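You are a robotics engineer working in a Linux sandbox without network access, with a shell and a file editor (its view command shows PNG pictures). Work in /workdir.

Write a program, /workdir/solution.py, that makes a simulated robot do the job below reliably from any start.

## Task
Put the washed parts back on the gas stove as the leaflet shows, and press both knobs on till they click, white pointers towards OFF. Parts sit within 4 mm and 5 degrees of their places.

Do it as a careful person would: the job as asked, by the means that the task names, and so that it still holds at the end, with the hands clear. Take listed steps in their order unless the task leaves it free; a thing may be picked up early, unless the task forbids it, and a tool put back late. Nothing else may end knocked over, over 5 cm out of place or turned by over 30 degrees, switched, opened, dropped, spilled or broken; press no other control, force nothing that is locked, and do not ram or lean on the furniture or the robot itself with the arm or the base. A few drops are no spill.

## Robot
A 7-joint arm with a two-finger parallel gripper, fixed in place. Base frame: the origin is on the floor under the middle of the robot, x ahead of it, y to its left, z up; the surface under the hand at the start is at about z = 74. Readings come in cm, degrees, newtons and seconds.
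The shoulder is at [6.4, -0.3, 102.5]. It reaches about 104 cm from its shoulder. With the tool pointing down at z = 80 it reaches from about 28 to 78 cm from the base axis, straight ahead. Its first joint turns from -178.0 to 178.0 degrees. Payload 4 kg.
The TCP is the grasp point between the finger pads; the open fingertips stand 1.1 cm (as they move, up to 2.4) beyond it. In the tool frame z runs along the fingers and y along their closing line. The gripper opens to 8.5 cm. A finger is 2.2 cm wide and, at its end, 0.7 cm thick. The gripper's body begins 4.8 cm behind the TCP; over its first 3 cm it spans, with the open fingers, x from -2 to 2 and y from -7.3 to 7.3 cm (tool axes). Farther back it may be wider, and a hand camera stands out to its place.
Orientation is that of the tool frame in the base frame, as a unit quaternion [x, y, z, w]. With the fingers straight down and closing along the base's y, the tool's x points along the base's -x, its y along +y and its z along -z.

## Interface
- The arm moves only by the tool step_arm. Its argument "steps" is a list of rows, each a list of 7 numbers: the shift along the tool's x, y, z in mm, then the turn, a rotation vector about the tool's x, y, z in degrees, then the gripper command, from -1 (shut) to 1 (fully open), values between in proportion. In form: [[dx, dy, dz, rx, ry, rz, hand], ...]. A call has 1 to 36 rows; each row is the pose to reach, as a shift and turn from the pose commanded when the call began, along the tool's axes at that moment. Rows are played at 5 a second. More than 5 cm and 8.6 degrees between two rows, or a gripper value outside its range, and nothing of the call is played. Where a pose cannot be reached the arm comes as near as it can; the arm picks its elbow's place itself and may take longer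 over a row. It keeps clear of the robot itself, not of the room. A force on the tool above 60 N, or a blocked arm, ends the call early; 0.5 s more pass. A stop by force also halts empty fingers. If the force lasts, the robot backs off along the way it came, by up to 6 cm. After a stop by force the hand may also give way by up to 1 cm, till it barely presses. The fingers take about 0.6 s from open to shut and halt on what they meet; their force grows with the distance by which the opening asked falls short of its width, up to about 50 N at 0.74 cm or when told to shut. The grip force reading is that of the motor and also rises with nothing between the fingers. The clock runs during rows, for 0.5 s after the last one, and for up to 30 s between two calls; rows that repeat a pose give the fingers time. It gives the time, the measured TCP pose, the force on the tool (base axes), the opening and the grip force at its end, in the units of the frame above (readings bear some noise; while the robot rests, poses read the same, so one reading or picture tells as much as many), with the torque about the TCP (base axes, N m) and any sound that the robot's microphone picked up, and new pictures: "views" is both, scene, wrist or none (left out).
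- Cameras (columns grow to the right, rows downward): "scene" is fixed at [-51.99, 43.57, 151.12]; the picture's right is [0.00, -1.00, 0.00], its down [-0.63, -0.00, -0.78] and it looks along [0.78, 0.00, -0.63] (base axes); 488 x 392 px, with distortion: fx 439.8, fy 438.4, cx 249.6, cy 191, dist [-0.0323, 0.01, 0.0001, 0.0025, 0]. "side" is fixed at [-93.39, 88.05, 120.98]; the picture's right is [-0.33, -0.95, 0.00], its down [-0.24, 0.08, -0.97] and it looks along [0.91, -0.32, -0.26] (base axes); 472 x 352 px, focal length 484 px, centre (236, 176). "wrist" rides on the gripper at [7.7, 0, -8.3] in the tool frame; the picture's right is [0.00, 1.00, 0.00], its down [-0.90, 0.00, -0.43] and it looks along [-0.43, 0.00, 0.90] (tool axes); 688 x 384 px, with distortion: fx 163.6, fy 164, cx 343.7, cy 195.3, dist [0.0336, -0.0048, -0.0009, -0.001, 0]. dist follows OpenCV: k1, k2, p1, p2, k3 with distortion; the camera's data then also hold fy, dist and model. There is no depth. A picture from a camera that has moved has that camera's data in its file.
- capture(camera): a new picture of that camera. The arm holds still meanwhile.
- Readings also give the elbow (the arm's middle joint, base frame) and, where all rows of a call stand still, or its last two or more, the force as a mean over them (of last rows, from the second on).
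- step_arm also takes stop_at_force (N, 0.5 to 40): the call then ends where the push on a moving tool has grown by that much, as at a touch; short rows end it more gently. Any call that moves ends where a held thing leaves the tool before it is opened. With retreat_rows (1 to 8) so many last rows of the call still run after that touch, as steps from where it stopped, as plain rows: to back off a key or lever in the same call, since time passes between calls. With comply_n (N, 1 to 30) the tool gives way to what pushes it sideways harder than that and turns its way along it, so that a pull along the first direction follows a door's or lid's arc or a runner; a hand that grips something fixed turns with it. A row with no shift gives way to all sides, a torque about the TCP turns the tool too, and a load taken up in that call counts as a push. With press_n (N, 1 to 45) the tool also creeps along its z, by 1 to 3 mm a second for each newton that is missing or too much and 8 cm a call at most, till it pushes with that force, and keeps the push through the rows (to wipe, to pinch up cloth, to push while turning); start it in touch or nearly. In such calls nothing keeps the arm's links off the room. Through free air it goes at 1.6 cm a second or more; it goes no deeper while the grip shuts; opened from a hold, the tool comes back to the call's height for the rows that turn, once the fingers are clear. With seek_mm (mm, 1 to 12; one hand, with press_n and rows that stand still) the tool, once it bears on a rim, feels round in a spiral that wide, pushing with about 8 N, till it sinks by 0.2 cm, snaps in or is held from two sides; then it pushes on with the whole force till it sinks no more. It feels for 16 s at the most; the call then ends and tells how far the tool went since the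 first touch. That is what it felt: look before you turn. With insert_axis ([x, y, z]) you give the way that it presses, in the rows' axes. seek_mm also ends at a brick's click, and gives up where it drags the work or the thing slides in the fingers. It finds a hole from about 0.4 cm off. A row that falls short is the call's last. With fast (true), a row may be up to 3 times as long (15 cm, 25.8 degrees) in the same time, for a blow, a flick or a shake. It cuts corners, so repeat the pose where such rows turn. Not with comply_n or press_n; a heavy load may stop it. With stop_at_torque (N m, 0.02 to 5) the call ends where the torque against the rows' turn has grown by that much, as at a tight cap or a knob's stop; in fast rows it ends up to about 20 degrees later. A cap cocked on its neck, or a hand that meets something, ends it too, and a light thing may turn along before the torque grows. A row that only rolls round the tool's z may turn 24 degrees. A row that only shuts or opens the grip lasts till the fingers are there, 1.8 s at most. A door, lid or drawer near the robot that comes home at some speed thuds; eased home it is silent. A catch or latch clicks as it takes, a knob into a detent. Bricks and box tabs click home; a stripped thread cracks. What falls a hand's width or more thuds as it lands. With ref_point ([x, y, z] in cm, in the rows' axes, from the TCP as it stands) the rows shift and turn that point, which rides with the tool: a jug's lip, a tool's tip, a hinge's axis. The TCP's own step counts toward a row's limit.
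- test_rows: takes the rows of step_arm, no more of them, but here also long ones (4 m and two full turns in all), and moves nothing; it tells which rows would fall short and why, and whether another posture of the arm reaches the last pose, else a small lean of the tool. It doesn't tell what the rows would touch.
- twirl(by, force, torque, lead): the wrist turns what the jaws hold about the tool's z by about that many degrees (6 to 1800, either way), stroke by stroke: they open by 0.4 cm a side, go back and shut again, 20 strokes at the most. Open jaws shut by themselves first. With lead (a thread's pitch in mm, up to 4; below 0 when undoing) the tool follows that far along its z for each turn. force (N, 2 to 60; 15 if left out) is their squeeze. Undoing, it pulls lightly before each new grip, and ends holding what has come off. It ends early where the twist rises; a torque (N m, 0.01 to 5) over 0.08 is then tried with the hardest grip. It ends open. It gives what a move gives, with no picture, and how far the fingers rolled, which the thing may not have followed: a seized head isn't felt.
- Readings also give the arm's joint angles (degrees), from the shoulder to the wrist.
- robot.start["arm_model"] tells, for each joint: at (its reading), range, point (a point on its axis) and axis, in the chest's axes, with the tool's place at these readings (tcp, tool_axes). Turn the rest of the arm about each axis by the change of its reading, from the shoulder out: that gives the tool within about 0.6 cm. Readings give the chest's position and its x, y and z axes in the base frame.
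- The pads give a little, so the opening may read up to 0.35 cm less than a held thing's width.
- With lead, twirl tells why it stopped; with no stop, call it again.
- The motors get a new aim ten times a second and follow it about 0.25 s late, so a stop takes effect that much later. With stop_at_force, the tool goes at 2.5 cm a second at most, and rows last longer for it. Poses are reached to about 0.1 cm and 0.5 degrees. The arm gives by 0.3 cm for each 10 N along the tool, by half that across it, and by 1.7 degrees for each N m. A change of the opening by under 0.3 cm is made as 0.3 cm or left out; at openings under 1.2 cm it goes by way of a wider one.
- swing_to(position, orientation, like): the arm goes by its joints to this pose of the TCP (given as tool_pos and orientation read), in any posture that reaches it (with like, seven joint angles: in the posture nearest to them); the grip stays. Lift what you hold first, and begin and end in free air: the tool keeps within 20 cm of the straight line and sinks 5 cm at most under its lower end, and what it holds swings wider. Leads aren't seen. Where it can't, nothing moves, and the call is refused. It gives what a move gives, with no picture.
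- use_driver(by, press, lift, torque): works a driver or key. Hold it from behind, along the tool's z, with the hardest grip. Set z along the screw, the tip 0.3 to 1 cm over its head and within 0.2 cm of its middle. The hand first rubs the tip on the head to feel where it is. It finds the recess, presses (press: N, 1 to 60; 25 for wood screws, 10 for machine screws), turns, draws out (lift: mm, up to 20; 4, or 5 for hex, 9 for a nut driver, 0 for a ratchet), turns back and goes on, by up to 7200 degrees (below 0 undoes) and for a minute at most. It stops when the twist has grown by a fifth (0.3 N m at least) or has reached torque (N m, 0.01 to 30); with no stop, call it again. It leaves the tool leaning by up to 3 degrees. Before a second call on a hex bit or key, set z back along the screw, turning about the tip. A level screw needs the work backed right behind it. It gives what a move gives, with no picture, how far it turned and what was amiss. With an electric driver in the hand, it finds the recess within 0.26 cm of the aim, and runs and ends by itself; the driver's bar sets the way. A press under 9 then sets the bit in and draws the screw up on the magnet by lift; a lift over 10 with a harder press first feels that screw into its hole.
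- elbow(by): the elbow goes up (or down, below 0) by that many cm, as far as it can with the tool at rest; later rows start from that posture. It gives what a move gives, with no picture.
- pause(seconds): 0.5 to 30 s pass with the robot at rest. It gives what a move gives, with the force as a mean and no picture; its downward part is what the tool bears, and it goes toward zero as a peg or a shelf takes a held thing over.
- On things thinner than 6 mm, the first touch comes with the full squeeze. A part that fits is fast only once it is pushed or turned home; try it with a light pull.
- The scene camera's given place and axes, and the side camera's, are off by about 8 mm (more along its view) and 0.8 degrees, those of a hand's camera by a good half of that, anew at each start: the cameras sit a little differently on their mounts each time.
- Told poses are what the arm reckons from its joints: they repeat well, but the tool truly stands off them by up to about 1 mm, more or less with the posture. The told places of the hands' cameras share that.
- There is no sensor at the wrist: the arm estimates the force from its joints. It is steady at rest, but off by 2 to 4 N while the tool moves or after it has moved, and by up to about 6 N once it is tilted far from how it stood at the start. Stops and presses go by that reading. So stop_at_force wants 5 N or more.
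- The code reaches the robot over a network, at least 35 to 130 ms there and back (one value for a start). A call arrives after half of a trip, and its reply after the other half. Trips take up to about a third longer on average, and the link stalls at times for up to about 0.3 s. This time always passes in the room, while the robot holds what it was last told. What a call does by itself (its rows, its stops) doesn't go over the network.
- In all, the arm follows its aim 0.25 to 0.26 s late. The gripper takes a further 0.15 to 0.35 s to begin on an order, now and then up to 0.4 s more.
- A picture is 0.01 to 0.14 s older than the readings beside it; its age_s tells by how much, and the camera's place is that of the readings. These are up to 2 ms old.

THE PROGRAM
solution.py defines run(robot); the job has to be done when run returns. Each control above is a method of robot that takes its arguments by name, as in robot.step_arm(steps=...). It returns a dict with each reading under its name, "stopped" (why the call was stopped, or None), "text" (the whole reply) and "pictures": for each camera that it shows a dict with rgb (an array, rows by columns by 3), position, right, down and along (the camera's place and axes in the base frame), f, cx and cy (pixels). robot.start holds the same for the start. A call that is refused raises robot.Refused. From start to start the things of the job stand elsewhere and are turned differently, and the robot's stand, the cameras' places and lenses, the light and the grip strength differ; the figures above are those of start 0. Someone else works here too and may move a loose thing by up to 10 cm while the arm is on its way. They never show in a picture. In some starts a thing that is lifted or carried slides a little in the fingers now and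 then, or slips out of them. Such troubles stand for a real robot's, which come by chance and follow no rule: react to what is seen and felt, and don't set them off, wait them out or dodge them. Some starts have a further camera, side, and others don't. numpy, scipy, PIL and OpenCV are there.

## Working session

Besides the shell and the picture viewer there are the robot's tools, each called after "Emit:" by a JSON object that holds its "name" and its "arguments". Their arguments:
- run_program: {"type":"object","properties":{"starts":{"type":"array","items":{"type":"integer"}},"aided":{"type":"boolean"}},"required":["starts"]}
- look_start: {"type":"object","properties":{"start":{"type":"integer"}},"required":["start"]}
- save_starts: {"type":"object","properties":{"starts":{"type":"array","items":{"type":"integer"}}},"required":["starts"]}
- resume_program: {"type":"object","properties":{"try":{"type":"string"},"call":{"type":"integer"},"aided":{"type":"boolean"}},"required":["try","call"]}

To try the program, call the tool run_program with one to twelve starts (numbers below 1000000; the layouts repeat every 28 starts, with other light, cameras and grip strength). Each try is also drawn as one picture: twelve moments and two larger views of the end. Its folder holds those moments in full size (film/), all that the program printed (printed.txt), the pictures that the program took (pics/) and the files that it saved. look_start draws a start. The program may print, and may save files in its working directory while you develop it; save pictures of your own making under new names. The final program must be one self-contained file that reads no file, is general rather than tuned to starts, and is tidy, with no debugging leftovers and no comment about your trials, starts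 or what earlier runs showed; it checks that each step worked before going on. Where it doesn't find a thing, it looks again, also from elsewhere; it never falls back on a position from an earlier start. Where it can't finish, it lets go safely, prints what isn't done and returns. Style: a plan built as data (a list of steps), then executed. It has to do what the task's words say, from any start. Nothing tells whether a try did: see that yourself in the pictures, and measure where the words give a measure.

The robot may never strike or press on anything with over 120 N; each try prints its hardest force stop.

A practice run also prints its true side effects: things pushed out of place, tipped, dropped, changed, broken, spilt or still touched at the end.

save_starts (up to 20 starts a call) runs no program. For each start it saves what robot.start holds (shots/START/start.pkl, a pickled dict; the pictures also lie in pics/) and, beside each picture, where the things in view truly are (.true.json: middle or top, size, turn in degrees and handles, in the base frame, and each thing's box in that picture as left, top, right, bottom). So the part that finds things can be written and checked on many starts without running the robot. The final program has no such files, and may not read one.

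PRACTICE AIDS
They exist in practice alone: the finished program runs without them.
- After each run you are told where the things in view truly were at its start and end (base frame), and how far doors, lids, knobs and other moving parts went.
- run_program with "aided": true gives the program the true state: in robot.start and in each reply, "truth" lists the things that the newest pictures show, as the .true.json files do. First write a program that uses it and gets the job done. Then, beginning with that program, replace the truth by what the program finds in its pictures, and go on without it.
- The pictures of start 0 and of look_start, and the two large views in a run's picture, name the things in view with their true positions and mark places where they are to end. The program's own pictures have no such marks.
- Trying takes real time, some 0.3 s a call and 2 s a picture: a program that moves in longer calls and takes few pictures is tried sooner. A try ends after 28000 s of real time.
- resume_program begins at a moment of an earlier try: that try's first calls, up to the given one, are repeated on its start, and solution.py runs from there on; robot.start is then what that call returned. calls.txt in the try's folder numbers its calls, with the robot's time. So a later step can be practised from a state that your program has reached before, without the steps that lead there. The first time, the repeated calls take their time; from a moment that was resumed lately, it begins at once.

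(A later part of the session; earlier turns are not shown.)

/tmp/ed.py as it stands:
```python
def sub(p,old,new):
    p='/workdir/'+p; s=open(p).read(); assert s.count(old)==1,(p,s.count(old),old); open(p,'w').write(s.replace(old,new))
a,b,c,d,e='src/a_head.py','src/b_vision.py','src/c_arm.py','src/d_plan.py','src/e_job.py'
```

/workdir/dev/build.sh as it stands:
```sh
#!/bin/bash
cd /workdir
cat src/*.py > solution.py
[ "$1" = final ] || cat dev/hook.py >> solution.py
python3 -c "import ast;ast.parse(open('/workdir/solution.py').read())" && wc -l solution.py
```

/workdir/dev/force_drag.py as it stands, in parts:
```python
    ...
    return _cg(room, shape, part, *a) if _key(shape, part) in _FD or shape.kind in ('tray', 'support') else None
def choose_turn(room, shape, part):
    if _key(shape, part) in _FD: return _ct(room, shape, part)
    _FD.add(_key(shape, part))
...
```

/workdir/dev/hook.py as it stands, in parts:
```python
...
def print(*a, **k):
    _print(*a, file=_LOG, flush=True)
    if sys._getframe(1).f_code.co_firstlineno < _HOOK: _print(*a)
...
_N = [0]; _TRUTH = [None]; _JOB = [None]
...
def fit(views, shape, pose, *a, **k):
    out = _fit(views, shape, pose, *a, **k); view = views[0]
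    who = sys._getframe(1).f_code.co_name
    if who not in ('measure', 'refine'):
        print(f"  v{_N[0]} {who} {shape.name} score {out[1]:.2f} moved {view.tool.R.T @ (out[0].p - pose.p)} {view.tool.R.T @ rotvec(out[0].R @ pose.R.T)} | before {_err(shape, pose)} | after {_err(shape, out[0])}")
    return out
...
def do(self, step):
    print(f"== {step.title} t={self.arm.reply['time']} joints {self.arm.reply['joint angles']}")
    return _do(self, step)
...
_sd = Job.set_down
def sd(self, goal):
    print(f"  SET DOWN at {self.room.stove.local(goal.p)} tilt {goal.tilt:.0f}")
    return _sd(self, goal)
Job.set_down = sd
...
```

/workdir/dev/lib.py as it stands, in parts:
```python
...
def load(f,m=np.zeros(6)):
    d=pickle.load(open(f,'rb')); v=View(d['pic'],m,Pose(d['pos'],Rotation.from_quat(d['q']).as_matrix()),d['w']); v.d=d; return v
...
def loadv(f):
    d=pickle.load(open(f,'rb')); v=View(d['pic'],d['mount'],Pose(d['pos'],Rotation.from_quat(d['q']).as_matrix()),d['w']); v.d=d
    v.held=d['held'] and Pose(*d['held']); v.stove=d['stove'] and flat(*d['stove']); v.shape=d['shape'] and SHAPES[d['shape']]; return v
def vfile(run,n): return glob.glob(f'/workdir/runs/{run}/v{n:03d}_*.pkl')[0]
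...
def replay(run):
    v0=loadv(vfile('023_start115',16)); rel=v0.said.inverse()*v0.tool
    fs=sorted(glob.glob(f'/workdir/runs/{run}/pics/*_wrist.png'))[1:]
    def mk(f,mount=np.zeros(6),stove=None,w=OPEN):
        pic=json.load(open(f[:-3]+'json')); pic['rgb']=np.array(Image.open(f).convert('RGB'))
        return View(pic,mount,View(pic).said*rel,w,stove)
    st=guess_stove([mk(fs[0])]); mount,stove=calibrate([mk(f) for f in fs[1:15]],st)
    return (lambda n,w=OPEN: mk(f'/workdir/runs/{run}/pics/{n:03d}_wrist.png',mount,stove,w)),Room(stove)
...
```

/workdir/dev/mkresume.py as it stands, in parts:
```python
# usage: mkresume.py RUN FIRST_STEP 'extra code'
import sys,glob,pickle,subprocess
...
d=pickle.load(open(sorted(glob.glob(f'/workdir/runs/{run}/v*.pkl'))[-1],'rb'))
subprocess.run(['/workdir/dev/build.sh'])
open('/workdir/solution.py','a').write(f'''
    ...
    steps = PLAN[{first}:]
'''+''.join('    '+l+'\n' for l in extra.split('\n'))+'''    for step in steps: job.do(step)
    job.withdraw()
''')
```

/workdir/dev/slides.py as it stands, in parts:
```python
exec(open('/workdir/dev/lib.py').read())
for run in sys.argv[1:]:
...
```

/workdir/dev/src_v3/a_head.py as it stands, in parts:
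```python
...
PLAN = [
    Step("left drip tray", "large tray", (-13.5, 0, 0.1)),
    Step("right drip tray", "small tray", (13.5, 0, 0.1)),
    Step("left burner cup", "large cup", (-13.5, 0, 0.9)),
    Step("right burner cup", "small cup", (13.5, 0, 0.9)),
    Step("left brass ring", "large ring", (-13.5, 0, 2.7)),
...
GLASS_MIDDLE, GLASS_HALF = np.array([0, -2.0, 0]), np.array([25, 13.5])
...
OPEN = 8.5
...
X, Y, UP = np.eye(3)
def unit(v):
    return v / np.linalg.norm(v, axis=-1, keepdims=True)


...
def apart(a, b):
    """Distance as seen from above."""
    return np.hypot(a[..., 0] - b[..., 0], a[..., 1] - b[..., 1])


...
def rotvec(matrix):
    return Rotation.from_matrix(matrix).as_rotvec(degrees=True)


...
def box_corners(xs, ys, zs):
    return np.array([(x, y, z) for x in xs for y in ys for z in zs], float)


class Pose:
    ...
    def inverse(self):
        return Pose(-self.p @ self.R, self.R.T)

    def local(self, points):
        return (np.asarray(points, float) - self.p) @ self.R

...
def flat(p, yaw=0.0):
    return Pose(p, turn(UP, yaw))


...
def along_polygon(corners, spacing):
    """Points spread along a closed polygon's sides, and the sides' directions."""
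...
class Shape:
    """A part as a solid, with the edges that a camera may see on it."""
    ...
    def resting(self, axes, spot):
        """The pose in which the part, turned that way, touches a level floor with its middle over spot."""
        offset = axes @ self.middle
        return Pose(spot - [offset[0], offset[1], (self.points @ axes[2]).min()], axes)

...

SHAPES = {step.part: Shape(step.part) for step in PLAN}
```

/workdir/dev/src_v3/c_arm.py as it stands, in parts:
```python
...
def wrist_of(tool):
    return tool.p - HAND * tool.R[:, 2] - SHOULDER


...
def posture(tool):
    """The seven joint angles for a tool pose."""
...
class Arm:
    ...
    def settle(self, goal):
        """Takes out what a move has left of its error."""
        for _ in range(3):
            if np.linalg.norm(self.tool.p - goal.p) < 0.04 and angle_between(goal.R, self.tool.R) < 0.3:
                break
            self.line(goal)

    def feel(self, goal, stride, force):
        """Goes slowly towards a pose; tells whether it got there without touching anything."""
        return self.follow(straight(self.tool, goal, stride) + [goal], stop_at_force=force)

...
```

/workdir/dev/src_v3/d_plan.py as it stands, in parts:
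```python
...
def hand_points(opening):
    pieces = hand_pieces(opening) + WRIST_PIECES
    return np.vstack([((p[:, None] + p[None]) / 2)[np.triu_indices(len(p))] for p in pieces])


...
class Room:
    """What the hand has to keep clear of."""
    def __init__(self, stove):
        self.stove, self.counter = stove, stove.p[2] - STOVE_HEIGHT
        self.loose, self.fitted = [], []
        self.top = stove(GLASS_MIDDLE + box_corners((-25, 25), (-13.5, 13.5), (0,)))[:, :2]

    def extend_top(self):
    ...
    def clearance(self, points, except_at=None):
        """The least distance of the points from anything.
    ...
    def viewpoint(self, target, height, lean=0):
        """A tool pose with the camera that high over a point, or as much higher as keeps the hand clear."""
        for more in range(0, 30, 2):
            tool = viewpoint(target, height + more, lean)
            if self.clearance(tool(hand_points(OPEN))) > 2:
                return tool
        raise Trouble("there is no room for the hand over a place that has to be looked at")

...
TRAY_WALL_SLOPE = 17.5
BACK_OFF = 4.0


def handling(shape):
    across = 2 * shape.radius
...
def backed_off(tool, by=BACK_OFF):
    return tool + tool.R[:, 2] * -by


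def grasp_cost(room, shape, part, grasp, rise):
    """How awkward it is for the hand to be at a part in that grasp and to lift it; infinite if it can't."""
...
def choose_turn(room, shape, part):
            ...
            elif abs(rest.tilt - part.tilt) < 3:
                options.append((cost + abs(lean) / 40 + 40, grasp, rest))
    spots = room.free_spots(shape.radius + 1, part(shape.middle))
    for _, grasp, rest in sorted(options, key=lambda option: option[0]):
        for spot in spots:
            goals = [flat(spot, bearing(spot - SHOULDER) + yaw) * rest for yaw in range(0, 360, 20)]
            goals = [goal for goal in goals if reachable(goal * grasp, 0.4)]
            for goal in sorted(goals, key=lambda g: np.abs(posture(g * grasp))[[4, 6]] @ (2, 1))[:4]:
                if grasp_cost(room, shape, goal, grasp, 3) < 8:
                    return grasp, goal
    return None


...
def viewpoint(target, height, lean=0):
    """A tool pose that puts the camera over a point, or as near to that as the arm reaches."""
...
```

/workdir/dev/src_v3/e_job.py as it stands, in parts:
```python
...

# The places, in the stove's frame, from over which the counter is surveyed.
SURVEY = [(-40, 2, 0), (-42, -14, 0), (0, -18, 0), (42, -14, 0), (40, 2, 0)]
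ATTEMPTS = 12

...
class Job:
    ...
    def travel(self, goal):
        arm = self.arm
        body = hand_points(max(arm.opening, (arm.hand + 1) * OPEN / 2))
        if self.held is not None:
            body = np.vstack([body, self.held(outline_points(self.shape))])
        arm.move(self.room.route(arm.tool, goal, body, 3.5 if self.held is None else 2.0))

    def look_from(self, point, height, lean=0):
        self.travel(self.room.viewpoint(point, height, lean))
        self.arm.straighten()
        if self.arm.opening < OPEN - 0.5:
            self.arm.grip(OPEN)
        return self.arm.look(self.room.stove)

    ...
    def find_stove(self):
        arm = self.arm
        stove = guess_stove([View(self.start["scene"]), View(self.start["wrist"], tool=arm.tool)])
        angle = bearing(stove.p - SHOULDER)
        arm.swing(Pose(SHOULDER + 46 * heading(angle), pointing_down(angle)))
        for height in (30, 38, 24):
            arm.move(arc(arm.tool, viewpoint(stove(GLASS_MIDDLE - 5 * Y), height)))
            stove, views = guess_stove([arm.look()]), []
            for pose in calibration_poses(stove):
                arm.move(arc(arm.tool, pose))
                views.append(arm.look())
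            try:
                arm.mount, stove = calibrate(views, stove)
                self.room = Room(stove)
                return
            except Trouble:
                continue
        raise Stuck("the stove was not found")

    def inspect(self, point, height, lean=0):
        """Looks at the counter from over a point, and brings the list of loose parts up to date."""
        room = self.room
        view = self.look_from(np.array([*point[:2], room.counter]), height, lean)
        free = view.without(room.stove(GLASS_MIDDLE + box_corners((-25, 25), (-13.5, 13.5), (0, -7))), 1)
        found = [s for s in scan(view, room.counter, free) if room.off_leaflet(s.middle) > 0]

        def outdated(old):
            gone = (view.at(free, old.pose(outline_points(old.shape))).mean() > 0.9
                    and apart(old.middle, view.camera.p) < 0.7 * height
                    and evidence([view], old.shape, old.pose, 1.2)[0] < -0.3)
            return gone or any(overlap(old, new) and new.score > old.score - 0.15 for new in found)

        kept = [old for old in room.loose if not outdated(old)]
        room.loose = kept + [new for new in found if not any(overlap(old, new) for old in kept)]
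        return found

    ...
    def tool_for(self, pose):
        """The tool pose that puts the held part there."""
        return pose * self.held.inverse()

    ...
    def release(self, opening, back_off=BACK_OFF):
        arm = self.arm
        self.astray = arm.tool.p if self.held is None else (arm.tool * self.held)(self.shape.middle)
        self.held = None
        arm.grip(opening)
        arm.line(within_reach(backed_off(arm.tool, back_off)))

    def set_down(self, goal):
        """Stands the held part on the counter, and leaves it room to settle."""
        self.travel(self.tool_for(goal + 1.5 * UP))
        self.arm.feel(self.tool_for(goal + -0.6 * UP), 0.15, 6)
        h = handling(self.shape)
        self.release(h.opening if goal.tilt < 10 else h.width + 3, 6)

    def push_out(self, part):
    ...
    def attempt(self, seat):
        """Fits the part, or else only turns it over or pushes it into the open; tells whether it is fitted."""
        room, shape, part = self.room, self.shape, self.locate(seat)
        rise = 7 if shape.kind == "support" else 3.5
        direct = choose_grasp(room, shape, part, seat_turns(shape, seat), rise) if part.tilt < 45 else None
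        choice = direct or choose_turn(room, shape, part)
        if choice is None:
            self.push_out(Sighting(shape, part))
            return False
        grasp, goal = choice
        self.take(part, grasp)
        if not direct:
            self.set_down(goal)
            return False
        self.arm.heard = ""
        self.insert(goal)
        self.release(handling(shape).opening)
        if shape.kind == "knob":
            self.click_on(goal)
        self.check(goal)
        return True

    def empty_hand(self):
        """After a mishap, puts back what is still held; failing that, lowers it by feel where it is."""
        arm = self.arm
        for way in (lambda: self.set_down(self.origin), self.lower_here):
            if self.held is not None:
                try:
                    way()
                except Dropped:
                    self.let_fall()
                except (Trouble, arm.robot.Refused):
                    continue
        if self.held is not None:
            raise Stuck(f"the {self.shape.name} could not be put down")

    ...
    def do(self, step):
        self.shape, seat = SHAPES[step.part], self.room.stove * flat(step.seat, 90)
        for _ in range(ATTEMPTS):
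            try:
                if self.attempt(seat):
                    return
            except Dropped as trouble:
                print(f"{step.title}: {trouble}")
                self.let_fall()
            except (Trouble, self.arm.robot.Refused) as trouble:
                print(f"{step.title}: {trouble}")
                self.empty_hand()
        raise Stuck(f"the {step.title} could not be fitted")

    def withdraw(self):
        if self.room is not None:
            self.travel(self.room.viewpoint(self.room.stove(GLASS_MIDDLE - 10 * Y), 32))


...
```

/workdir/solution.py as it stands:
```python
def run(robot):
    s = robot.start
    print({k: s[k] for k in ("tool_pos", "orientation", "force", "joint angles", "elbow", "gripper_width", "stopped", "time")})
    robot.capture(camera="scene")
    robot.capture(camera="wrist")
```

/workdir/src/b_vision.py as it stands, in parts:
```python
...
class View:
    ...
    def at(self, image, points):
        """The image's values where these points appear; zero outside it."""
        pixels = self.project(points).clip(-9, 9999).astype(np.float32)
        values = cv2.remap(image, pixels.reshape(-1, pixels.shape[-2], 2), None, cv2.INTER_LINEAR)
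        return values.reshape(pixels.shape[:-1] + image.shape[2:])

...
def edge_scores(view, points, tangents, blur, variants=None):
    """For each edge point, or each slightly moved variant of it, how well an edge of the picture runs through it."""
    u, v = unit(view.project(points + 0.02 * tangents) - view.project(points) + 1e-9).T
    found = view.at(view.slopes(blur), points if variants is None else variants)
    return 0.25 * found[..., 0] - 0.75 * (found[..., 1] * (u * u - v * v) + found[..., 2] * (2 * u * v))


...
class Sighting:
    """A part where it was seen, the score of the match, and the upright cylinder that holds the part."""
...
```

View /workdir/runs/029_start193/film.png

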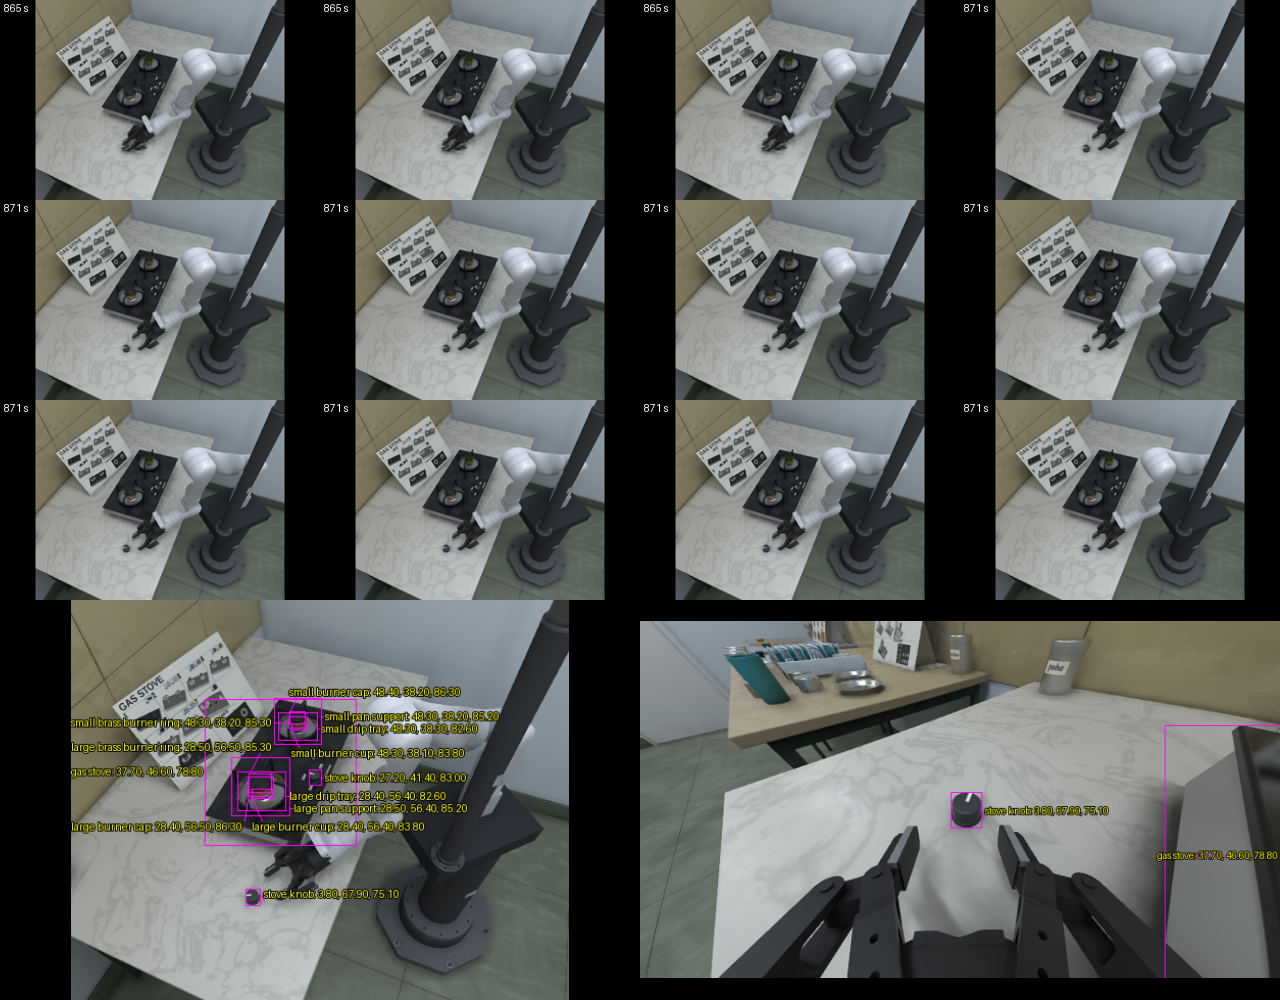

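```bash
cd /workdir && cat > /tmp/t51.py <<'E'
exec(open('/workdir/dev/lib.py').read())
class Glass:
    middle=GLASS_MIDDLE
    edges=along_polygon(GLASS_MIDDLE+box_corners((-25,25),(-13.5,13.5),(0,))[[0,1,3,2]],0.5)
    def edges_from(self,eye): return self.edges
G=Glass(); rng=np.random.default_rng(1)
runs=sorted(glob.glob('/workdir/runs/02[257]_start*'))
for r in runs[::2]:
    run=os.path.basename(r)
    try: V,room=replay(run)
    except Exception as ex: print(run,'fail',ex); continue
    n=int(os.path.basename(sorted(glob.glob(r+'/pics/*_wrist.png'))[1])[:3]); v=V(n); st=room.stove
    out=[]
    for k in range(4):
        p0=st*flat((*rng.normal(size=2)*0.6*(k>0),0),rng.normal()*1.2*(k>0))
        p,s=fit([v],G,p0,(0.6,0.6,0,0,0,1.5)); o=st.inverse()*p; out.append(f'{o.p[0]:5.2f} {o.p[1]:5.2f} {o.yaw:5.2f} s{s:.2f}')
    print(run,st.local(v.camera.p),' | '.join(out))
E
python3 /tmp/t51.py
```

```text
022_start112 fail list index out of range
022_start114 fail list index out of range
022_start116 fail list index out of range
022_start118 fail list index out of range
022_start120 fail list index out of range
025_start143 [ 0.64 -5.96 30.29]  0.01  0.10 -0.03 s0.73 |  0.01  0.10 -0.03 s0.73 |  0.01  0.10 -0.02 s0.73 |  0.01  0.10 -0.03 s0.73
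025_start151 [ 1.   -7.08 30.47] -0.07  0.07  0.15 s0.67 | -0.07  0.07  0.15 s0.67 | -0.07  0.07  0.15 s0.67 | -0.07  0.07  0.15 s0.66
025_start153 [-0.89 -8.17 29.48] -0.03  0.18 -0.03 s0.67 | -0.03  0.18 -0.02 s0.67 | -0.02  0.18 -0.03 s0.66 | -0.03  0.18 -0.03 s0.66
025_start155 [ 1.34 -7.51 29.81]  0.02  0.02  0.08 s0.63 |  0.02  0.02  0.08 s0.63 |  0.02  0.02  0.08 s0.63 |  0.02  0.02  0.09 s0.63
025_start157 [ 0.79 -4.57 29.99]  0.02  0.16  0.05 s0.73 |  0.02  0.17  0.05 s0.73 |  0.02  0.17  0.06 s0.73 |  0.02  0.16  0.05 s0.73
027_start185 [ 0.98 -6.49 30.36]  0.04  0.09  0.01 s0.67 |  0.03  0.09  0.00 s0.67 |  0.03  0.09  0.00 s0.66 |  0.03  0.09  0.00 s0.67
027_start191 [-1.01 -8.16 30.19]  0.05  0.09 -0.04 s0.65 |  0.05  0.09 -0.04 s0.65 |  0.05  0.09 -0.03 s0.65 |  0.05  0.09 -0.04 s0.64
027_start193 [ 0.1  -7.49 29.48] -0.11  0.13  0.09 s0.65 | -0.11  0.13  0.10 s0.65 | -0.10  0.13  0.09 s0.65 | -0.12  0.14  0.04 s0.65
027_start195 [ 0.06 -7.49 30.28] -0.01  0.11  0.12 s0.67 | -0.00  0.11  0.12 s0.67 | -0.00  0.11  0.12 s0.67 | -0.00  0.11  0.11 s0.67
027_start197 [-1.68 -7.64 30.09]  0.01  0.14 -0.11 s0.64 |  0.01  0.15 -0.10 s0.64 |  0.01  0.15 -0.11 s0.64 |  0.01  0.14 -0.11 s0.64
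```

```bash
cd /workdir && cat > /tmp/t52.py <<'E'
exec(open('/workdir/dev/lib.py').read())
C=GLASS_MIDDLE+box_corners((-25,25),(-13.5,13.5),(0,))[[0,1,3,2]]
res=[]
for r in sorted(glob.glob('/workdir/runs/02[57]_start*')):
    run=os.path.basename(r)
    try: V,room=replay(run)
    except Exception as ex: print(run,'fail',ex); continue
    n=int(os.path.basename(sorted(glob.glob(r+'/pics/*_wrist.png'))[1])[:3]); v=V(n); st=room.stove; row=[]
    for a,b in zip(C,np.roll(C,-1,0)):
        P=a+(b-a)*np.linspace(.05,.95,60)[:,None]; t=unit(b-a); out=unit(np.cross(UP,t)); out*=np.sign(out@(a-GLASS_MIDDLE))
        ds=np.arange(-.5,.501,.01); ok=v.at(v.free,st(P))>.99
        if ok.sum()<5: row.append(np.nan); continue
        sc=edge_scores(v,st(P[ok]),np.tile(st.R@t,(ok.sum(),1)),0.7,st(P[ok][None]+ds[:,None,None]*out)).mean(1)
        row.append(ds[sc.argmax()])
    res.append(row); print(run,np.array(row))
print('left back right front',np.nanmean(res,0),np.nanstd(res,0))
E
python3 /tmp/t52.py
```

```text
025_start143 [-0.12   nan -0.08 -0.1 ]
025_start150 [-0.17   nan -0.17 -0.08]
025_start151 [-0.01   nan -0.13 -0.07]
025_start152 [-0.14   nan -0.1  -0.21]
025_start153 [-0.13   nan -0.12 -0.21]
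025_start154 [-0.16   nan -0.1  -0.17]
025_start155 [-0.11   nan -0.05 -0.01]
025_start156 [-0.17   nan -0.16 -0.1 ]
025_start157 [-0.11   nan -0.1  -0.17]
025_start158 [-0.17   nan -0.13 -0.09]
027_start185 [-0.14   nan -0.1  -0.09]
027_start190 [-0.19   nan -0.06 -0.12]
027_start191 [-0.13   nan -0.05 -0.08]
027_start192 [-0.19   nan -0.12 -0.09]
027_start193 [-0.11   nan -0.18 -0.13]
027_start194 [-0.16   nan -0.05 -0.08]
027_start195 [-0.11   nan -0.12 -0.1 ]
027_start196 [-0.03   nan -0.12 -0.11]
027_start197 [-0.15   nan -0.11 -0.15]
027_start198 [-0.13   nan -0.1  -0.14]
left back right front [-0.13   nan -0.11 -0.11] [0.04  nan 0.04 0.05]/tmp/t52.py:16: RuntimeWarning: Mean of empty slice
  print('left back right front',np.nanmean(res,0),np.nanstd(res,0))
numpy/lib/_nanfunctions_impl.py:2015: RuntimeWarning: Degrees of freedom <= 0 for slice.
  var = nanvar(a, axis=axis, dtype=dtype, out=out, ddof=ddof,
```

```bash
cd /workdir && cat > /tmp/e1.py <<'E'
exec(open('/tmp/ed.py').read())
sub(a,'''SHAPES = {step.part: Shape(step.part) for step in PLAN}
''','''SHAPES = {step.part: Shape(step.part) for step in PLAN}


class Glass:
    """The outline of the stove's glass, less its bevel, to be fitted to a picture like a part."""
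    middle = GLASS_MIDDLE
    corners = GLASS_MIDDLE + np.c_[(GLASS_HALF - 0.12) * [(-1, -1), (-1, 1), (1, 1), (1, -1)], np.zeros(4)]

    def edges_from(self, eye):
        return along_polygon(self.corners, 0.5)
''')
sub(d,'''        self.top = stove(GLASS_MIDDLE + box_corners((-25, 25), (-13.5, 13.5), (0,)))[:, :2]
''','''        self.top = stove(Glass.corners)[:, :2]

    def move_stove(self, stove):
        """Takes note that the stove, and what is fitted to it, now stands there."""
        self.fitted = [Sighting(s.shape, stove * self.stove.inverse() * s.pose) for s in self.fitted]
        self.stove = stove
''')
sub(d,'''BACK_OFF = 4.0
''','''BACK_OFF = 4.0
# A part that is stood on its edge needs room to fall: the fingers open that much wider, and draw back that far.
AMPLE_GAP, AMPLE_BACK_OFF = 3.0, 6.0
''')
sub(d,'''def choose_turn(room, shape, part):
''','''def can_let_fall(room, shape, goal, grasp):
    """Whether the hand has room to open wide and draw well back from a part that it has stood there."""
    body = hand_points(min(handling(shape).width + AMPLE_GAP, OPEN))
    way_out = [backed_off(goal * grasp, by) for by in np.linspace(0, AMPLE_BACK_OFF, 5)]
    return room.clearance([pose(body) for pose in way_out], goal(shape.middle)) > 1


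def choose_turn(room, shape, part):
''')
sub(d,'''                if grasp_cost(room, shape, goal, grasp, 3) < 8:
''','''                if grasp_cost(room, shape, goal, grasp, 3) < 8 and can_let_fall(room, shape, goal, grasp):
''')
sub(e,'''    def set_down(self, goal):
        """Stands the held part on the counter, and leaves it room to settle."""
        self.travel(self.tool_for(goal + 1.5 * UP))
        self.arm.feel(self.tool_for(goal + -0.6 * UP), 0.15, 6)
        h = handling(self.shape)
        self.release(h.opening if goal.tilt < 10 else h.width + 3, 6)
''','''    def set_down(self, goal, opening, back_off=BACK_OFF):
        """Stands the held part on the counter by feel, and lets go."""
        self.travel(self.tool_for(goal + 1.5 * UP))
        self.arm.feel(self.tool_for(goal + -0.6 * UP), 0.15, 6)
        self.release(opening, back_off)
''')
sub(e,'''            self.set_down(goal)
            return False''','''            self.set_down(goal, handling(shape).width + AMPLE_GAP, AMPLE_BACK_OFF)
            return False''')
sub(e,'''(lambda: self.set_down(self.origin), self.lower_here)''','''(lambda: self.set_down(self.origin, handling(self.shape).opening), self.lower_here)''')
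sub(e,'''    def inspect(self, point, height, lean=0):
''','''    def check_stove(self):
        """Looks whether the stove still stands where it was found, and takes note if it has been shifted."""
        room = self.room
        view = self.look_from(room.stove(OVER_GLASS), 30)
        stove, score = fit([view], Glass(), room.stove, (0.6, 0.6, 0, 0, 0, 1.5))
        if score > 0.45 and apart(stove(Glass.corners), room.stove(Glass.corners)).max() > 0.25:
            room.move_stove(stove)

    def inspect(self, point, height, lean=0):
''')
sub(e,'''viewpoint(stove(GLASS_MIDDLE - 5 * Y), height)''','''viewpoint(stove(OVER_GLASS), height)''')
sub(e,'''# The places, in the stove's frame, from over which the counter is surveyed.
SURVEY = [(-40, 2, 0), (-42, -14, 0), (0, -18, 0), (42, -14, 0), (40, 2, 0)]
''','''# The places, in the stove's frame, from over which the counter is surveyed and the stove is looked at.
SURVEY = [(-40, 2, 0), (-42, -14, 0), (0, -18, 0), (42, -14, 0), (40, 2, 0)]
OVER_GLASS = (0, -7, 0)
''')
sub(e,'''        self.shape, seat = SHAPES[step.part], self.room.stove * flat(step.seat, 90)
        for _ in range(ATTEMPTS):
            try:
                if self.attempt(seat):
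                    return
''','''        self.shape = SHAPES[step.part]
        for tried in range(ATTEMPTS):
            try:
                if tried:
                    self.check_stove()
                if self.attempt(self.room.stove * flat(step.seat, 90)):
                    return
''')
E
python3 /tmp/e1.py && sed -i 's/^def sd(self, goal):/def sd(self, goal, *a):/; s/    return _sd(self, goal)/    return _sd(self, goal, *a)/' dev/hook.py && python3 - <<'E'
p='/workdir/dev/hook.py'; s=open(p).read()
s=s.replace("    if who not in ('measure', 'refine'):","    if who == 'check_stove':\n        o = pose.inverse() * out[0]; print(f'  v{_N[0]} STOVE score {out[1]:.2f} moved {o.p} {o.yaw:.2f}')\n    elif who not in ('measure', 'refine'):")
open(p,'w').write(s)
E
cat /tmp/mc.py; cat dev/force_drag.py
```

```text
exec(open('/workdir/dev/lib.py').read())
import re
stoves=[]
for f in sorted(glob.glob('/workdir/runs/01[2-9]_*/log.txt')):
    m=re.search(r'stove \[([^\]]*)\] (\S+)',open(f).read())
    if m: stoves.append(flat([float(x) for x in m[1].split()],float(m[2])))
rng=np.random.default_rng(int(sys.argv[1])); names=sys.argv[3].split(',')
for it in range(int(sys.argv[2])):
    S=stoves[rng.integers(len(stoves))]; room=Room(S)
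    room.top=S(box_corners((-55,55),(-31,10),(0,)))[[0,1,3,2],:2]
    i=rng.choice([k for k,s in enumerate(PLAN) if s.part.split()[-1] in names]); step=PLAN[i]; sh=SHAPES[step.part]
    room.fitted=[Sighting(SHAPES[s.part],S*flat(s.seat,90)) for s in PLAN[:i]]
    tilt=rng.choice({'knob':[0,180,94],'cup':[0,180,38]}.get(sh.kind,[0,180]))
    R=turn(UP,rng.uniform(0,360))@turn(Y,tilt)@turn(UP,rng.uniform(0,360))
    where=rng.choice(['side','front','glass','open'])
    gap=sh.radius-0.9+rng.uniform(0,2)
    p={'side':(rng.choice([-1,1])*(25+gap),rng.uniform(-15,8),-7.75),'front':(rng.uniform(-25,25),-15.5-gap,-7.75),
       'glass':(rng.uniform(-24,24),rng.uniform(-14.5,8),0),'open':(rng.choice([-1,1])*rng.uniform(30,55),rng.uniform(-30,8),-7.75)}[where]
    p=S(p)
    if where=='glass' and min(apart(p,q)-r for q,r,_ in room.posts())<sh.radius-0.5: continue
    part=sh.resting(R,p); room.loose=[Sighting(sh,part)]; t=time.time()
    seat=S*flat(step.seat,90); rise=7 if sh.kind=='support' else 3.5
    direct=choose_grasp(room,sh,part,seat_turns(sh,seat),rise) if part.tilt<45 else None
    ch=direct or choose_turn(room,sh,part)
    dr=None if ch else choose_push(room,room.loose[0])
    if dr:
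        p2=part+dr[1]; room.loose=[Sighting(sh,p2)]; c2=(choose_grasp(room,sh,p2,seat_turns(sh,seat),rise) if part.tilt<45 else None) or choose_turn(room,sh,p2)
        print('DRAG',step.part,where,tilt,S.local(p),'d %.0f'%apart(p,SHOULDER),'lean %.0f'%(180-dr[0].tilt),dr[1]@S.R,'then',bool(c2),'%.0fs'%(time.time()-t),flush=True); continue
    print('OK  ' if ch else 'FAIL',step.part,where,tilt,S.local(p),'d %.0f'%apart(p,SHOULDER),'direct' if direct else ch and 'turn %.0f'%ch[1].tilt,'%.0fs'%(time.time()-t),flush=True)

_FD = set(); _cg, _ct, _cd = choose_grasp, choose_turn, choose_push
def _key(shape, part): return (shape.name, round(part.tilt / 90))
def choose_grasp(room, shape, part, *a):
    return _cg(room, shape, part, *a) if _key(shape, part) in _FD or shape.kind in ('tray', 'support') else None
def choose_turn(room, shape, part):
    if _key(shape, part) in _FD: return _ct(room, shape, part)
    _FD.add(_key(shape, part))
def choose_push(room, part):
    out = _cd(room, part); print('  DRAG from', room.stove.local(part.middle), 'by', out and out[1] @ room.stove.R, 'lean', out and round(180 - out[0].tilt)); return out
```

```bash
cd /workdir && cat > dev/mkresume2.py <<'E'
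# usage: mkresume2.py RUN FIRST_STEP 'extra code'   (for unhooked runs)
import subprocess
exec(open('/workdir/dev/lib.py').read())
run,first=sys.argv[1],int(sys.argv[2]); extra=sys.argv[3] if len(sys.argv)>3 else 'pass'
V,room=replay(run); n=int(os.path.basename(sorted(glob.glob(f'/workdir/runs/{run}/pics/*_wrist.png'))[1])[:3]); v=V(n)
rel=v.said.inverse()*v.camera; mount=np.r_[rel.p,rotvec(rel.R)]
subprocess.run(['/workdir/dev/build.sh'])
open('/workdir/solution.py','a').write(f'''

def run(robot):
    robot.start.setdefault("pictures", {{}})
    job = Job(robot); job.arm.mount = np.array({mount.tolist()}); job.room = room = Room(flat({room.stove.p.tolist()}, {float(room.stove.yaw)}))
    room.fitted = [Sighting(SHAPES[s.part], room.stove * flat(s.seat, 90)) for s in PLAN[:{first}]]
    room.top = room.stove(box_corners((-52, 52), (-29, 8), (0,)))[[0, 1, 3, 2], :2]
    steps = PLAN[{first}:]
'''+''.join('    '+l+'\n' for l in extra.split('\n'))+'''    for step in steps: job.do(step)
    job.withdraw()
''')
E
python3 dev/mkresume2.py 027_start193 11 'job.arm.set_opening(6.3); job.astray=np.array([3.8,67.9,75.1]); job.check_stove(); print(room.stove.p, room.stove.yaw)' && tail -12 solution.py
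```

```text
1683 solution.py
    return out


def run(robot):
    robot.start.setdefault("pictures", {})
    job = Job(robot); job.arm.mount = np.array([0.11562623212178647, 0.16934030299203495, 0.5865492029648891, 0.20628395616501782, 0.3441275548750306, 0.5346413788542964]); job.room = room = Room(flat([38.44095693360588, 47.53328163587932, 81.7749333981392], -43.150608889371725))
    room.fitted = [Sighting(SHAPES[s.part], room.stove * flat(s.seat, 90)) for s in PLAN[:11]]
    room.top = room.stove(box_corners((-52, 52), (-29, 8), (0,)))[[0, 1, 3, 2], :2]
    steps = PLAN[11:]
    job.arm.set_opening(6.3); job.astray=np.array([3.8,67.9,75.1]); job.check_stove(); print(room.stove.p, room.stove.yaw)
    for step in steps: job.do(step)
    job.withdraw()
```

Emit:
{"name": "resume_program", "arguments": {"try": "027_start193", "call": 498}}

```text
start 193: the program ran to its end; ended at 971 s after 55 calls; force stops 0; side effects: none; picture: runs/031_start193/film.png
truly, at the start (base frame, cm): gas stove middle [37.8, 46.9, 78.8], turned -43.0 degrees; large drip tray middle [59.3, -1.3, 74.8], turned 52.0 degrees; large burner cup middle [19.5, 32.7, 75.2], turned 92.0 degrees; large brass burner ring middle [31.4, 18.2, 74.9], turned 130.0 degrees; large burner cap middle [5.6, 45.5, 74.8], turned 153.0 degrees; large pan support middle [11.5, 84.1, 77.4], turned -2.0 degrees; small drip tray middle [0.5, 61.6, 74.8], turned -37.0 degrees; small burner cup middle [25.3, 25.3, 75.2], turned -30.0 degrees; small brass burner ring middle [12.5, 40.0, 74.9], turned -80.0 degrees; small burner cap middle [46.0, 6.2, 74.8], turned -41.0 degrees; small pan support middle [73.6, 19.9, 77.4], turned -95.0 degrees; stove knob middle [-8.9, 67.5,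 75.1], turned -23.0 degrees; stove knob middle [52.2, 14.9, 75.1], turned 177.0 degrees
truly, at the end (base frame, cm): gas stove middle [37.7, 46.5, 78.8], turned -42.0 degrees; large drip tray middle [28.3, 56.2, 82.6], turned 145.0 degrees; large burner cup middle [28.3, 56.2, 83.8], turned 95.0 degrees; large brass burner ring middle [28.4, 56.3, 85.3], turned 162.0 degrees; large burner cap middle [28.4, 56.3, 86.3], turned 155.0 degrees; large pan support middle [28.4, 56.3, 85.2], turned -42.0 degrees; small drip tray middle [48.3, 38.3, 82.6], turned -79.0 degrees; small burner cup middle [48.3, 38.1, 83.8], turned -42.0 degrees; small brass burner ring middle [48.4, 38.2, 85.3], turned -127.0 degrees; small burner cap middle [48.4, 38.2, 86.3], turned -9.0 degrees; small pan support middle [48.3, 38.2, 85.2], turned -42.0 degrees; stove knob middle [33.5, 35.6, 83.0], turned -43.0 degrees; stove knob middle [27.2, 41.2, 83.0], turned -42.0 degrees
```

```bash
cd /workdir && cat runs/031_start193/log.txt | cut -c1-220; sed -n 455,481p runs/027_start193/calls.txt; cat > /tmp/mc2.py <<'E'
src_mc=open('/tmp/mc.py').read()
exec(src_mc)
E
for s in 1 2 3 4; do (python3 /tmp/mc.py $s 25 knob,cup,ring,cap > /tmp/mc_$s.txt 2>&1 &) ; done; sleep 150; cat /tmp/mc_?.txt | cut -d' ' -f1 | sort | uniq -c; grep -h -E "FAIL|DRAG" /tmp/mc_?.txt
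```

```text
  v1 STOVE score 0.80 moved [ 0.11 -0.29  0.  ] 0.98
[38.32 47.25 81.77] -42.17464144929268
== right knob t=880.8 joints [57.3, 17.3, 0.5, 87.7, 0.1, 75.2, -0.1]
  SEARCH v7 36s -> (array([-39.52,  -7.9 ,  -6.65]), '')
  v8 take knob score 0.65 moved [-0.02  0.03  0.  ] [ 0.   -0.    1.08] | before  | after 
  grip w 3.28 f 40.8 tilt 180
  v9 measure_held knob score 0.65 moved [ 0.04  0.04 -0.07] [0.17 1.27 0.16] | before  | after 
  pointer  -0.3
  v10 measure_held knob score 0.63 moved [ 0.08  0.01 -0.08] [0.18 0.31 0.14] | before  | after 
  pointer  0.2
  follow feel {'stop_at_force': 7} stopped=stopped in row 12: the force on the tool changed by as much as was ask short [ 0.01 -0.07  0.75] F [-0.3, 0.9, 1.9] w 3.28 t 941.0 {}
  grip w 0.0 f 30.3 tilt 180
  follow feel {'stop_at_force': 7} stopped=stopped in row 9: the force on the tool changed by as much as was aske short [0.   0.   0.59] F [-0.2, 0.7, 0.9] w 0.0 t 950.9 {}
  follow press {'press_n': 20, 'insert_axis': [-0.0036917157378881828, 0.002523805666963644, 0.9999900007699407]} stopped= short [ 0.01  0.06 -0.05] F [-3.5, -2.2, 19.5] w 0.0 t 953.0 {'mean force': [-3.16, -2.29, 17.78]
  follow press {'press_n': 32, 'insert_axis': [-0.00097192904917941, 0.0017478724053144124, 0.9999980001459895]} stopped= short [-0.03 -0.01 -0.13] F [-5.5, -5.2, 31.4] w 0.0 t 957.1 {'mean force': [-4.87, -4.43, 28.02],
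  v13 check knob score 0.59 moved [-0.09  0.02 -0.12] [-0.17 -0.91  0.45] | before  | after 
  pointer  -0.1
455 770.4 s step_arm
456 770.4 s capture
457 780.5 s step_arm
458 780.5 s capture
459 781.6 s step_arm
460 782.6 s step_arm
461 783.6 s step_arm
462 786.1 s step_arm
463 787.1 s step_arm
464 788.1 s step_arm
465 789.0 s step_arm
466 790.7 s step_arm
467 792.1 s step_arm
468 792.1 s capture
469 797.6 s step_arm
470 800.9 s step_arm
471 802.2 s step_arm
472 803.8 s step_arm
473 808.6 s step_arm
474 809.8 s elbow
475 811.0 s step_arm
476 811.0 s capture
477 813.2 s step_arm
478 813.3 s capture
479 815.5 s step_arm
480 815.6 s capture
481 839.5 s step_arm
      7 DRAG
      1 FAIL
     72 OK
DRAG knob side 0 [26.6   0.9  -7.75] d 72 lean 33 [  2.4  -11.76   0.  ] then True 3s
DRAG large cup side 38 [-27.37 -11.45  -7.75] d 64 lean 21 [-4.32 11.2   0.  ] then True 2s
FAIL large cup side 180 [27.95  6.95 -7.75] d 75 None 1s
DRAG knob side 94 [ 27.36 -11.96  -7.75] d 53 lean 0 [ -0.82 -11.97   0.  ] then True 1s
DRAG knob glass 0 [-22.46   3.67   0.  ] d 74 lean 33 [2.39 5.5  0.  ] then True 1s
DRAG knob front 94 [-17.32 -16.94  -7.75] d 45 lean 15 [11.95 -1.13  0.  ] then False 2s
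DRAG large cup side 0 [-27.24  -3.98  -7.75] d 72 lean 21 [-0.66  5.96  0.  ] then False 5s
DRAG knob glass 94 [4.31 0.56 0.  ] d 63 lean 0 [-0.41 -5.99  0.  ] then False 2s
```

```bash
cd /workdir && python3 dev/mkresume2.py 027_start193 11 'job.arm.set_opening(6.3); job.astray=job.arm.tool(6.5*UP); job.check_stove()' >/dev/null; tail -3 solution.py
```

```text
    job.arm.set_opening(6.3); job.astray=job.arm.tool(6.5*UP); job.check_stove()
    for step in steps: job.do(step)
    job.withdraw()
```

Emit:
{"name": "resume_program", "arguments": {"try": "027_start193", "call": 472}}

```text
start 193: the program ran to its end; ended at 980 s after 88 calls; force stops 0; side effects: none; picture: runs/032_start193/film.png
truly, at the start (base frame, cm): gas stove middle [37.8, 46.9, 78.8], turned -43.0 degrees; large drip tray middle [59.3, -1.3, 74.8], turned 52.0 degrees; large burner cup middle [19.5, 32.7, 75.2], turned 92.0 degrees; large brass burner ring middle [31.4, 18.2, 74.9], turned 130.0 degrees; large burner cap middle [5.6, 45.5, 74.8], turned 153.0 degrees; large pan support middle [11.5, 84.1, 77.4], turned -2.0 degrees; small drip tray middle [0.5, 61.6, 74.8], turned -37.0 degrees; small burner cup middle [25.3, 25.3, 75.2], turned -30.0 degrees; small brass burner ring middle [12.5, 40.0, 74.9], turned -80.0 degrees; small burner cap middle [46.0, 6.2, 74.8], turned -41.0 degrees; small pan support middle [73.6, 19.9, 77.4], turned -95.0 degrees; stove knob middle [-8.9, 67.5, 75.1], turned -23.0 degrees; stove knob middle [52.2, 14.9, 75.1], turned 177.0 degrees
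truly, at the end (base frame, cm): gas stove middle [37.8, 46.9, 78.8], turned -43.0 degrees; large drip tray middle [28.6, 56.7, 82.6], turned 144.0 degrees; large burner cup middle [28.6, 56.7, 83.8], turned 94.0 degrees; large brass burner ring middle [28.6, 56.8, 85.3], turned 161.0 degrees; large burner cap middle [28.6, 56.8, 86.3], turned 155.0 degrees; large pan support middle [28.7, 56.8, 85.2], turned -43.0 degrees; small drip tray middle [48.3, 38.5, 82.6], turned -80.0 degrees; small burner cup middle [48.3, 38.2, 83.8], turned -43.0 degrees; small brass burner ring middle [48.3, 38.3, 85.3], turned -128.0 degrees; small burner cap middle [48.4, 38.3, 86.3], turned -10.0 degrees; small pan support middle [48.3, 38.3, 85.2], turned -43.0 degrees; stove knob middle [33.4, 36.0, 83.0], turned -43.0 degrees; stove knob middle [27.3, 41.7, 83.0], turned -43.0 degrees
right knob: the arm was held up on its way
```

```bash
cd /workdir && cat runs/032_start193/log.txt | cut -c1-260
```

```text
  v1 STOVE score 0.80 moved [0.01 0.   0.  ] 0.09
== right knob t=809.9 joints [51.8, 17.8, -6.8, 87.4, 2.4, 74.8, -1.8]
  SEARCH v7 35s -> (array([-40.86,  -7.36,  -6.02]), '')
  v8 take knob score 0.55 moved [ 0.04  0.06 -0.03] [0. 0. 0.] | before  | after 
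  grip w 3.4 f 40.8 tilt 158
  v9 measure_held knob score 0.52 moved [-0.04  0.05  0.19] [-0.08  2.16  0.24] | before  | after 
  SET DOWN at [-41.91 -11.86  -7.42] tilt 11
  follow move {} stopped= short [ 3.44  0.98 -2.06] F [-0.8, -2.2, -1.8] w 6.24 t 873.6 {'out of reach, approached as far as the arm can': "row 2 (row 2: the arm would meet the robot's body; short by 1.9 cm and 0.0 degrees)"}
right knob: the arm was held up on its way
  v10 STOVE score 0.79 moved [-0.    0.03  0.  ] 0.03
  SEARCH v16 36s -> (array([-41.84, -11.72,  -6.65]), '')
  v17 take knob score 0.66 moved [0.   0.03 0.  ] [ 0.01 -0.    1.66] | before  | after 
  grip w 3.28 f 39.9 tilt 180
  v18 measure_held knob score 0.60 moved [ 0.11  0.04 -0.13] [-0.13 -0.14  0.15] | before  | after 
  pointer  1.1
  v19 measure_held knob score 0.64 moved [ 0.04  0.03 -0.02] [ 0.18  0.69 -0.04] | before  | after 
  pointer  0.0
  follow feel {'stop_at_force': 7} stopped=stopped in row 14: the force on the tool changed by as much as was ask short [-0.02 -0.01  0.7 ] F [0.1, 1.1, 0.2] w 3.28 t 949.5 {}
  grip w 0.0 f 30.5 tilt 180
  follow feel {'stop_at_force': 7} stopped=stopped in row 9: the force on the tool changed by as much as was aske short [ 0.02 -0.01  0.57] F [-0.8, 0.6, 1.3] w 0.0 t 959.2 {}
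  follow press {'press_n': 20, 'insert_axis': [0.0014847943649852668, -0.0013407172837468044, 0.999997998929427]} stopped= short [ 0.03  0.   -0.03] F [-3.5, -3.7, 20.2] w 0.0 t 961.4 {'mean force': [-3.23, -3.24, 17.89]}
  follow press {'press_n': 32, 'insert_axis': [0.00014407693708440306, -0.002825508821710793, 0.9999959978628586]} stopped= short [-0.04 -0.05 -0.12] F [-5.0, -6.6, 33.4] w 0.0 t 965.5 {'mean force': [-4.44, -5.53, 28.07], 'heard': 'snap'}
  v22 check knob score 0.60 moved [-0.03  0.02 -0.11] [-0.26 -0.76 -0.31] | before  | after 
  pointer  0.5
```

```bash
cd /workdir && ls runs/032_start193/*.pkl | head -12; cat > /tmp/t53.py <<'E'
exec(open('/workdir/dev/lib.py').read())
v=loadv(vfile('032_start193',9)); room=Room(v.stove); S=room.stove; sh=SHAPES['knob']
room.fitted=[Sighting(SHAPES[s.part],S*flat(s.seat,90)) for s in PLAN[:11]]
room.top=S(box_corners((-52,52),(-29,8),(0,)))[[0,1,3,2],:2]
part=v.tool*v.held; part=sh.resting(part.R,np.array([*part(sh.middle)[:2],room.counter])); print(part.tilt,S.local(part.p))
room.loose=[Sighting(sh,part)]
g,goal=choose_turn(room,sh,part); T=goal*g
print(S.local(goal.p),goal.tilt,T.p,T.R[:,2])
for by in (0,2,4,6): print(posture(backed_off(T,by)),wrist_of(backed_off(T,by))+SHOULDER)
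E
python3 /tmp/t53.py; grep -h -o "row [0-9]*: the arm would[^;]*" runs/*/log.txt | cut -d: -f2 | sort | uniq -c; grep -l "would meet" runs/*/log.txt; python3 - <<'E'
import pickle,glob
d=pickle.load(open(sorted(glob.glob('/workdir/shots/*/start.pkl'))[0],'rb')); print(d['arm_model'])
E
```

```text
runs/032_start193/v001_check_stove.pkl
runs/032_start193/v002_candidates.pkl
runs/032_start193/v003_candidates.pkl
runs/032_start193/v004_candidates.pkl
runs/032_start193/v005_candidates.pkl
runs/032_start193/v006_candidates.pkl
runs/032_start193/v007_candidates.pkl
runs/032_start193/v008_take.pkl
runs/032_start193/v009_measure_held.pkl
runs/032_start193/v010_check_stove.pkl
runs/032_start193/v011_candidates.pkl
runs/032_start193/v012_candidates.pkl
95.7502189052562 [-41.41  -8.24  -5.99]
[-41.91 -11.86  -7.42] 10.824204671711813 [-1.47 67.21 76.28] [ 0.87  0.24 -0.42]
[ 120.01   86.06    0.     34.64   61.31   88.89 -123.66] [-28.51  59.75  89.36]
[ 121.46   86.05    0.     32.89   60.59   90.84 -122.73] [-30.26  59.27  90.21]
[ 122.88   86.22    0.     30.72   59.96   92.92 -121.62] [-32.01  58.79  91.05]
[ 124.29   86.61    0.     28.03   59.44   95.17 -120.27] [-33.75  58.3   91.9 ]
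      1  the arm would meet the robot's body
runs/032_start193/log.txt
{'at': [52.92, 16.59, -1.62, 89.02, 0.58, 74.5, 125.71], 'range': [[-175.0, 175.0], [-126.0, 126.0], [-175.0, 175.0], [2.0, 145.0], [-175.0, 175.0], [-117.0, 117.0], [-175.0, 175.0]], 'point': [[6.0, 0.0, -12.84], [6.43, -0.32, 0.0], [10.56, 4.08, 20.16], [13.66, 9.24, 40.33], [24.77, 25.98, 34.73], [30.67, 34.31, 31.88], [30.66, 34.27, 15.14]], 'axis': [[0.0, 0.0, 1.0], [-0.7978, 0.6029, 0.0], [-0.1721, -0.2277, -0.9584], [-0.8138, 0.5811, 0.008], [-0.558, -0.7851, 0.2689], [-0.8154, 0.5789, -0.0016], [-0.0003, 0.0025, 1.0]], 'slides': [False, False, False, False, False, False, False], 'tcp': [30.66, 34.24, 0.93], 'tool_axes': [[-1.0, -0.0058, -0.0003], [-0.0058, 1.0, -0.0025], [0.0003, -0.0025, -1.0]]}
```

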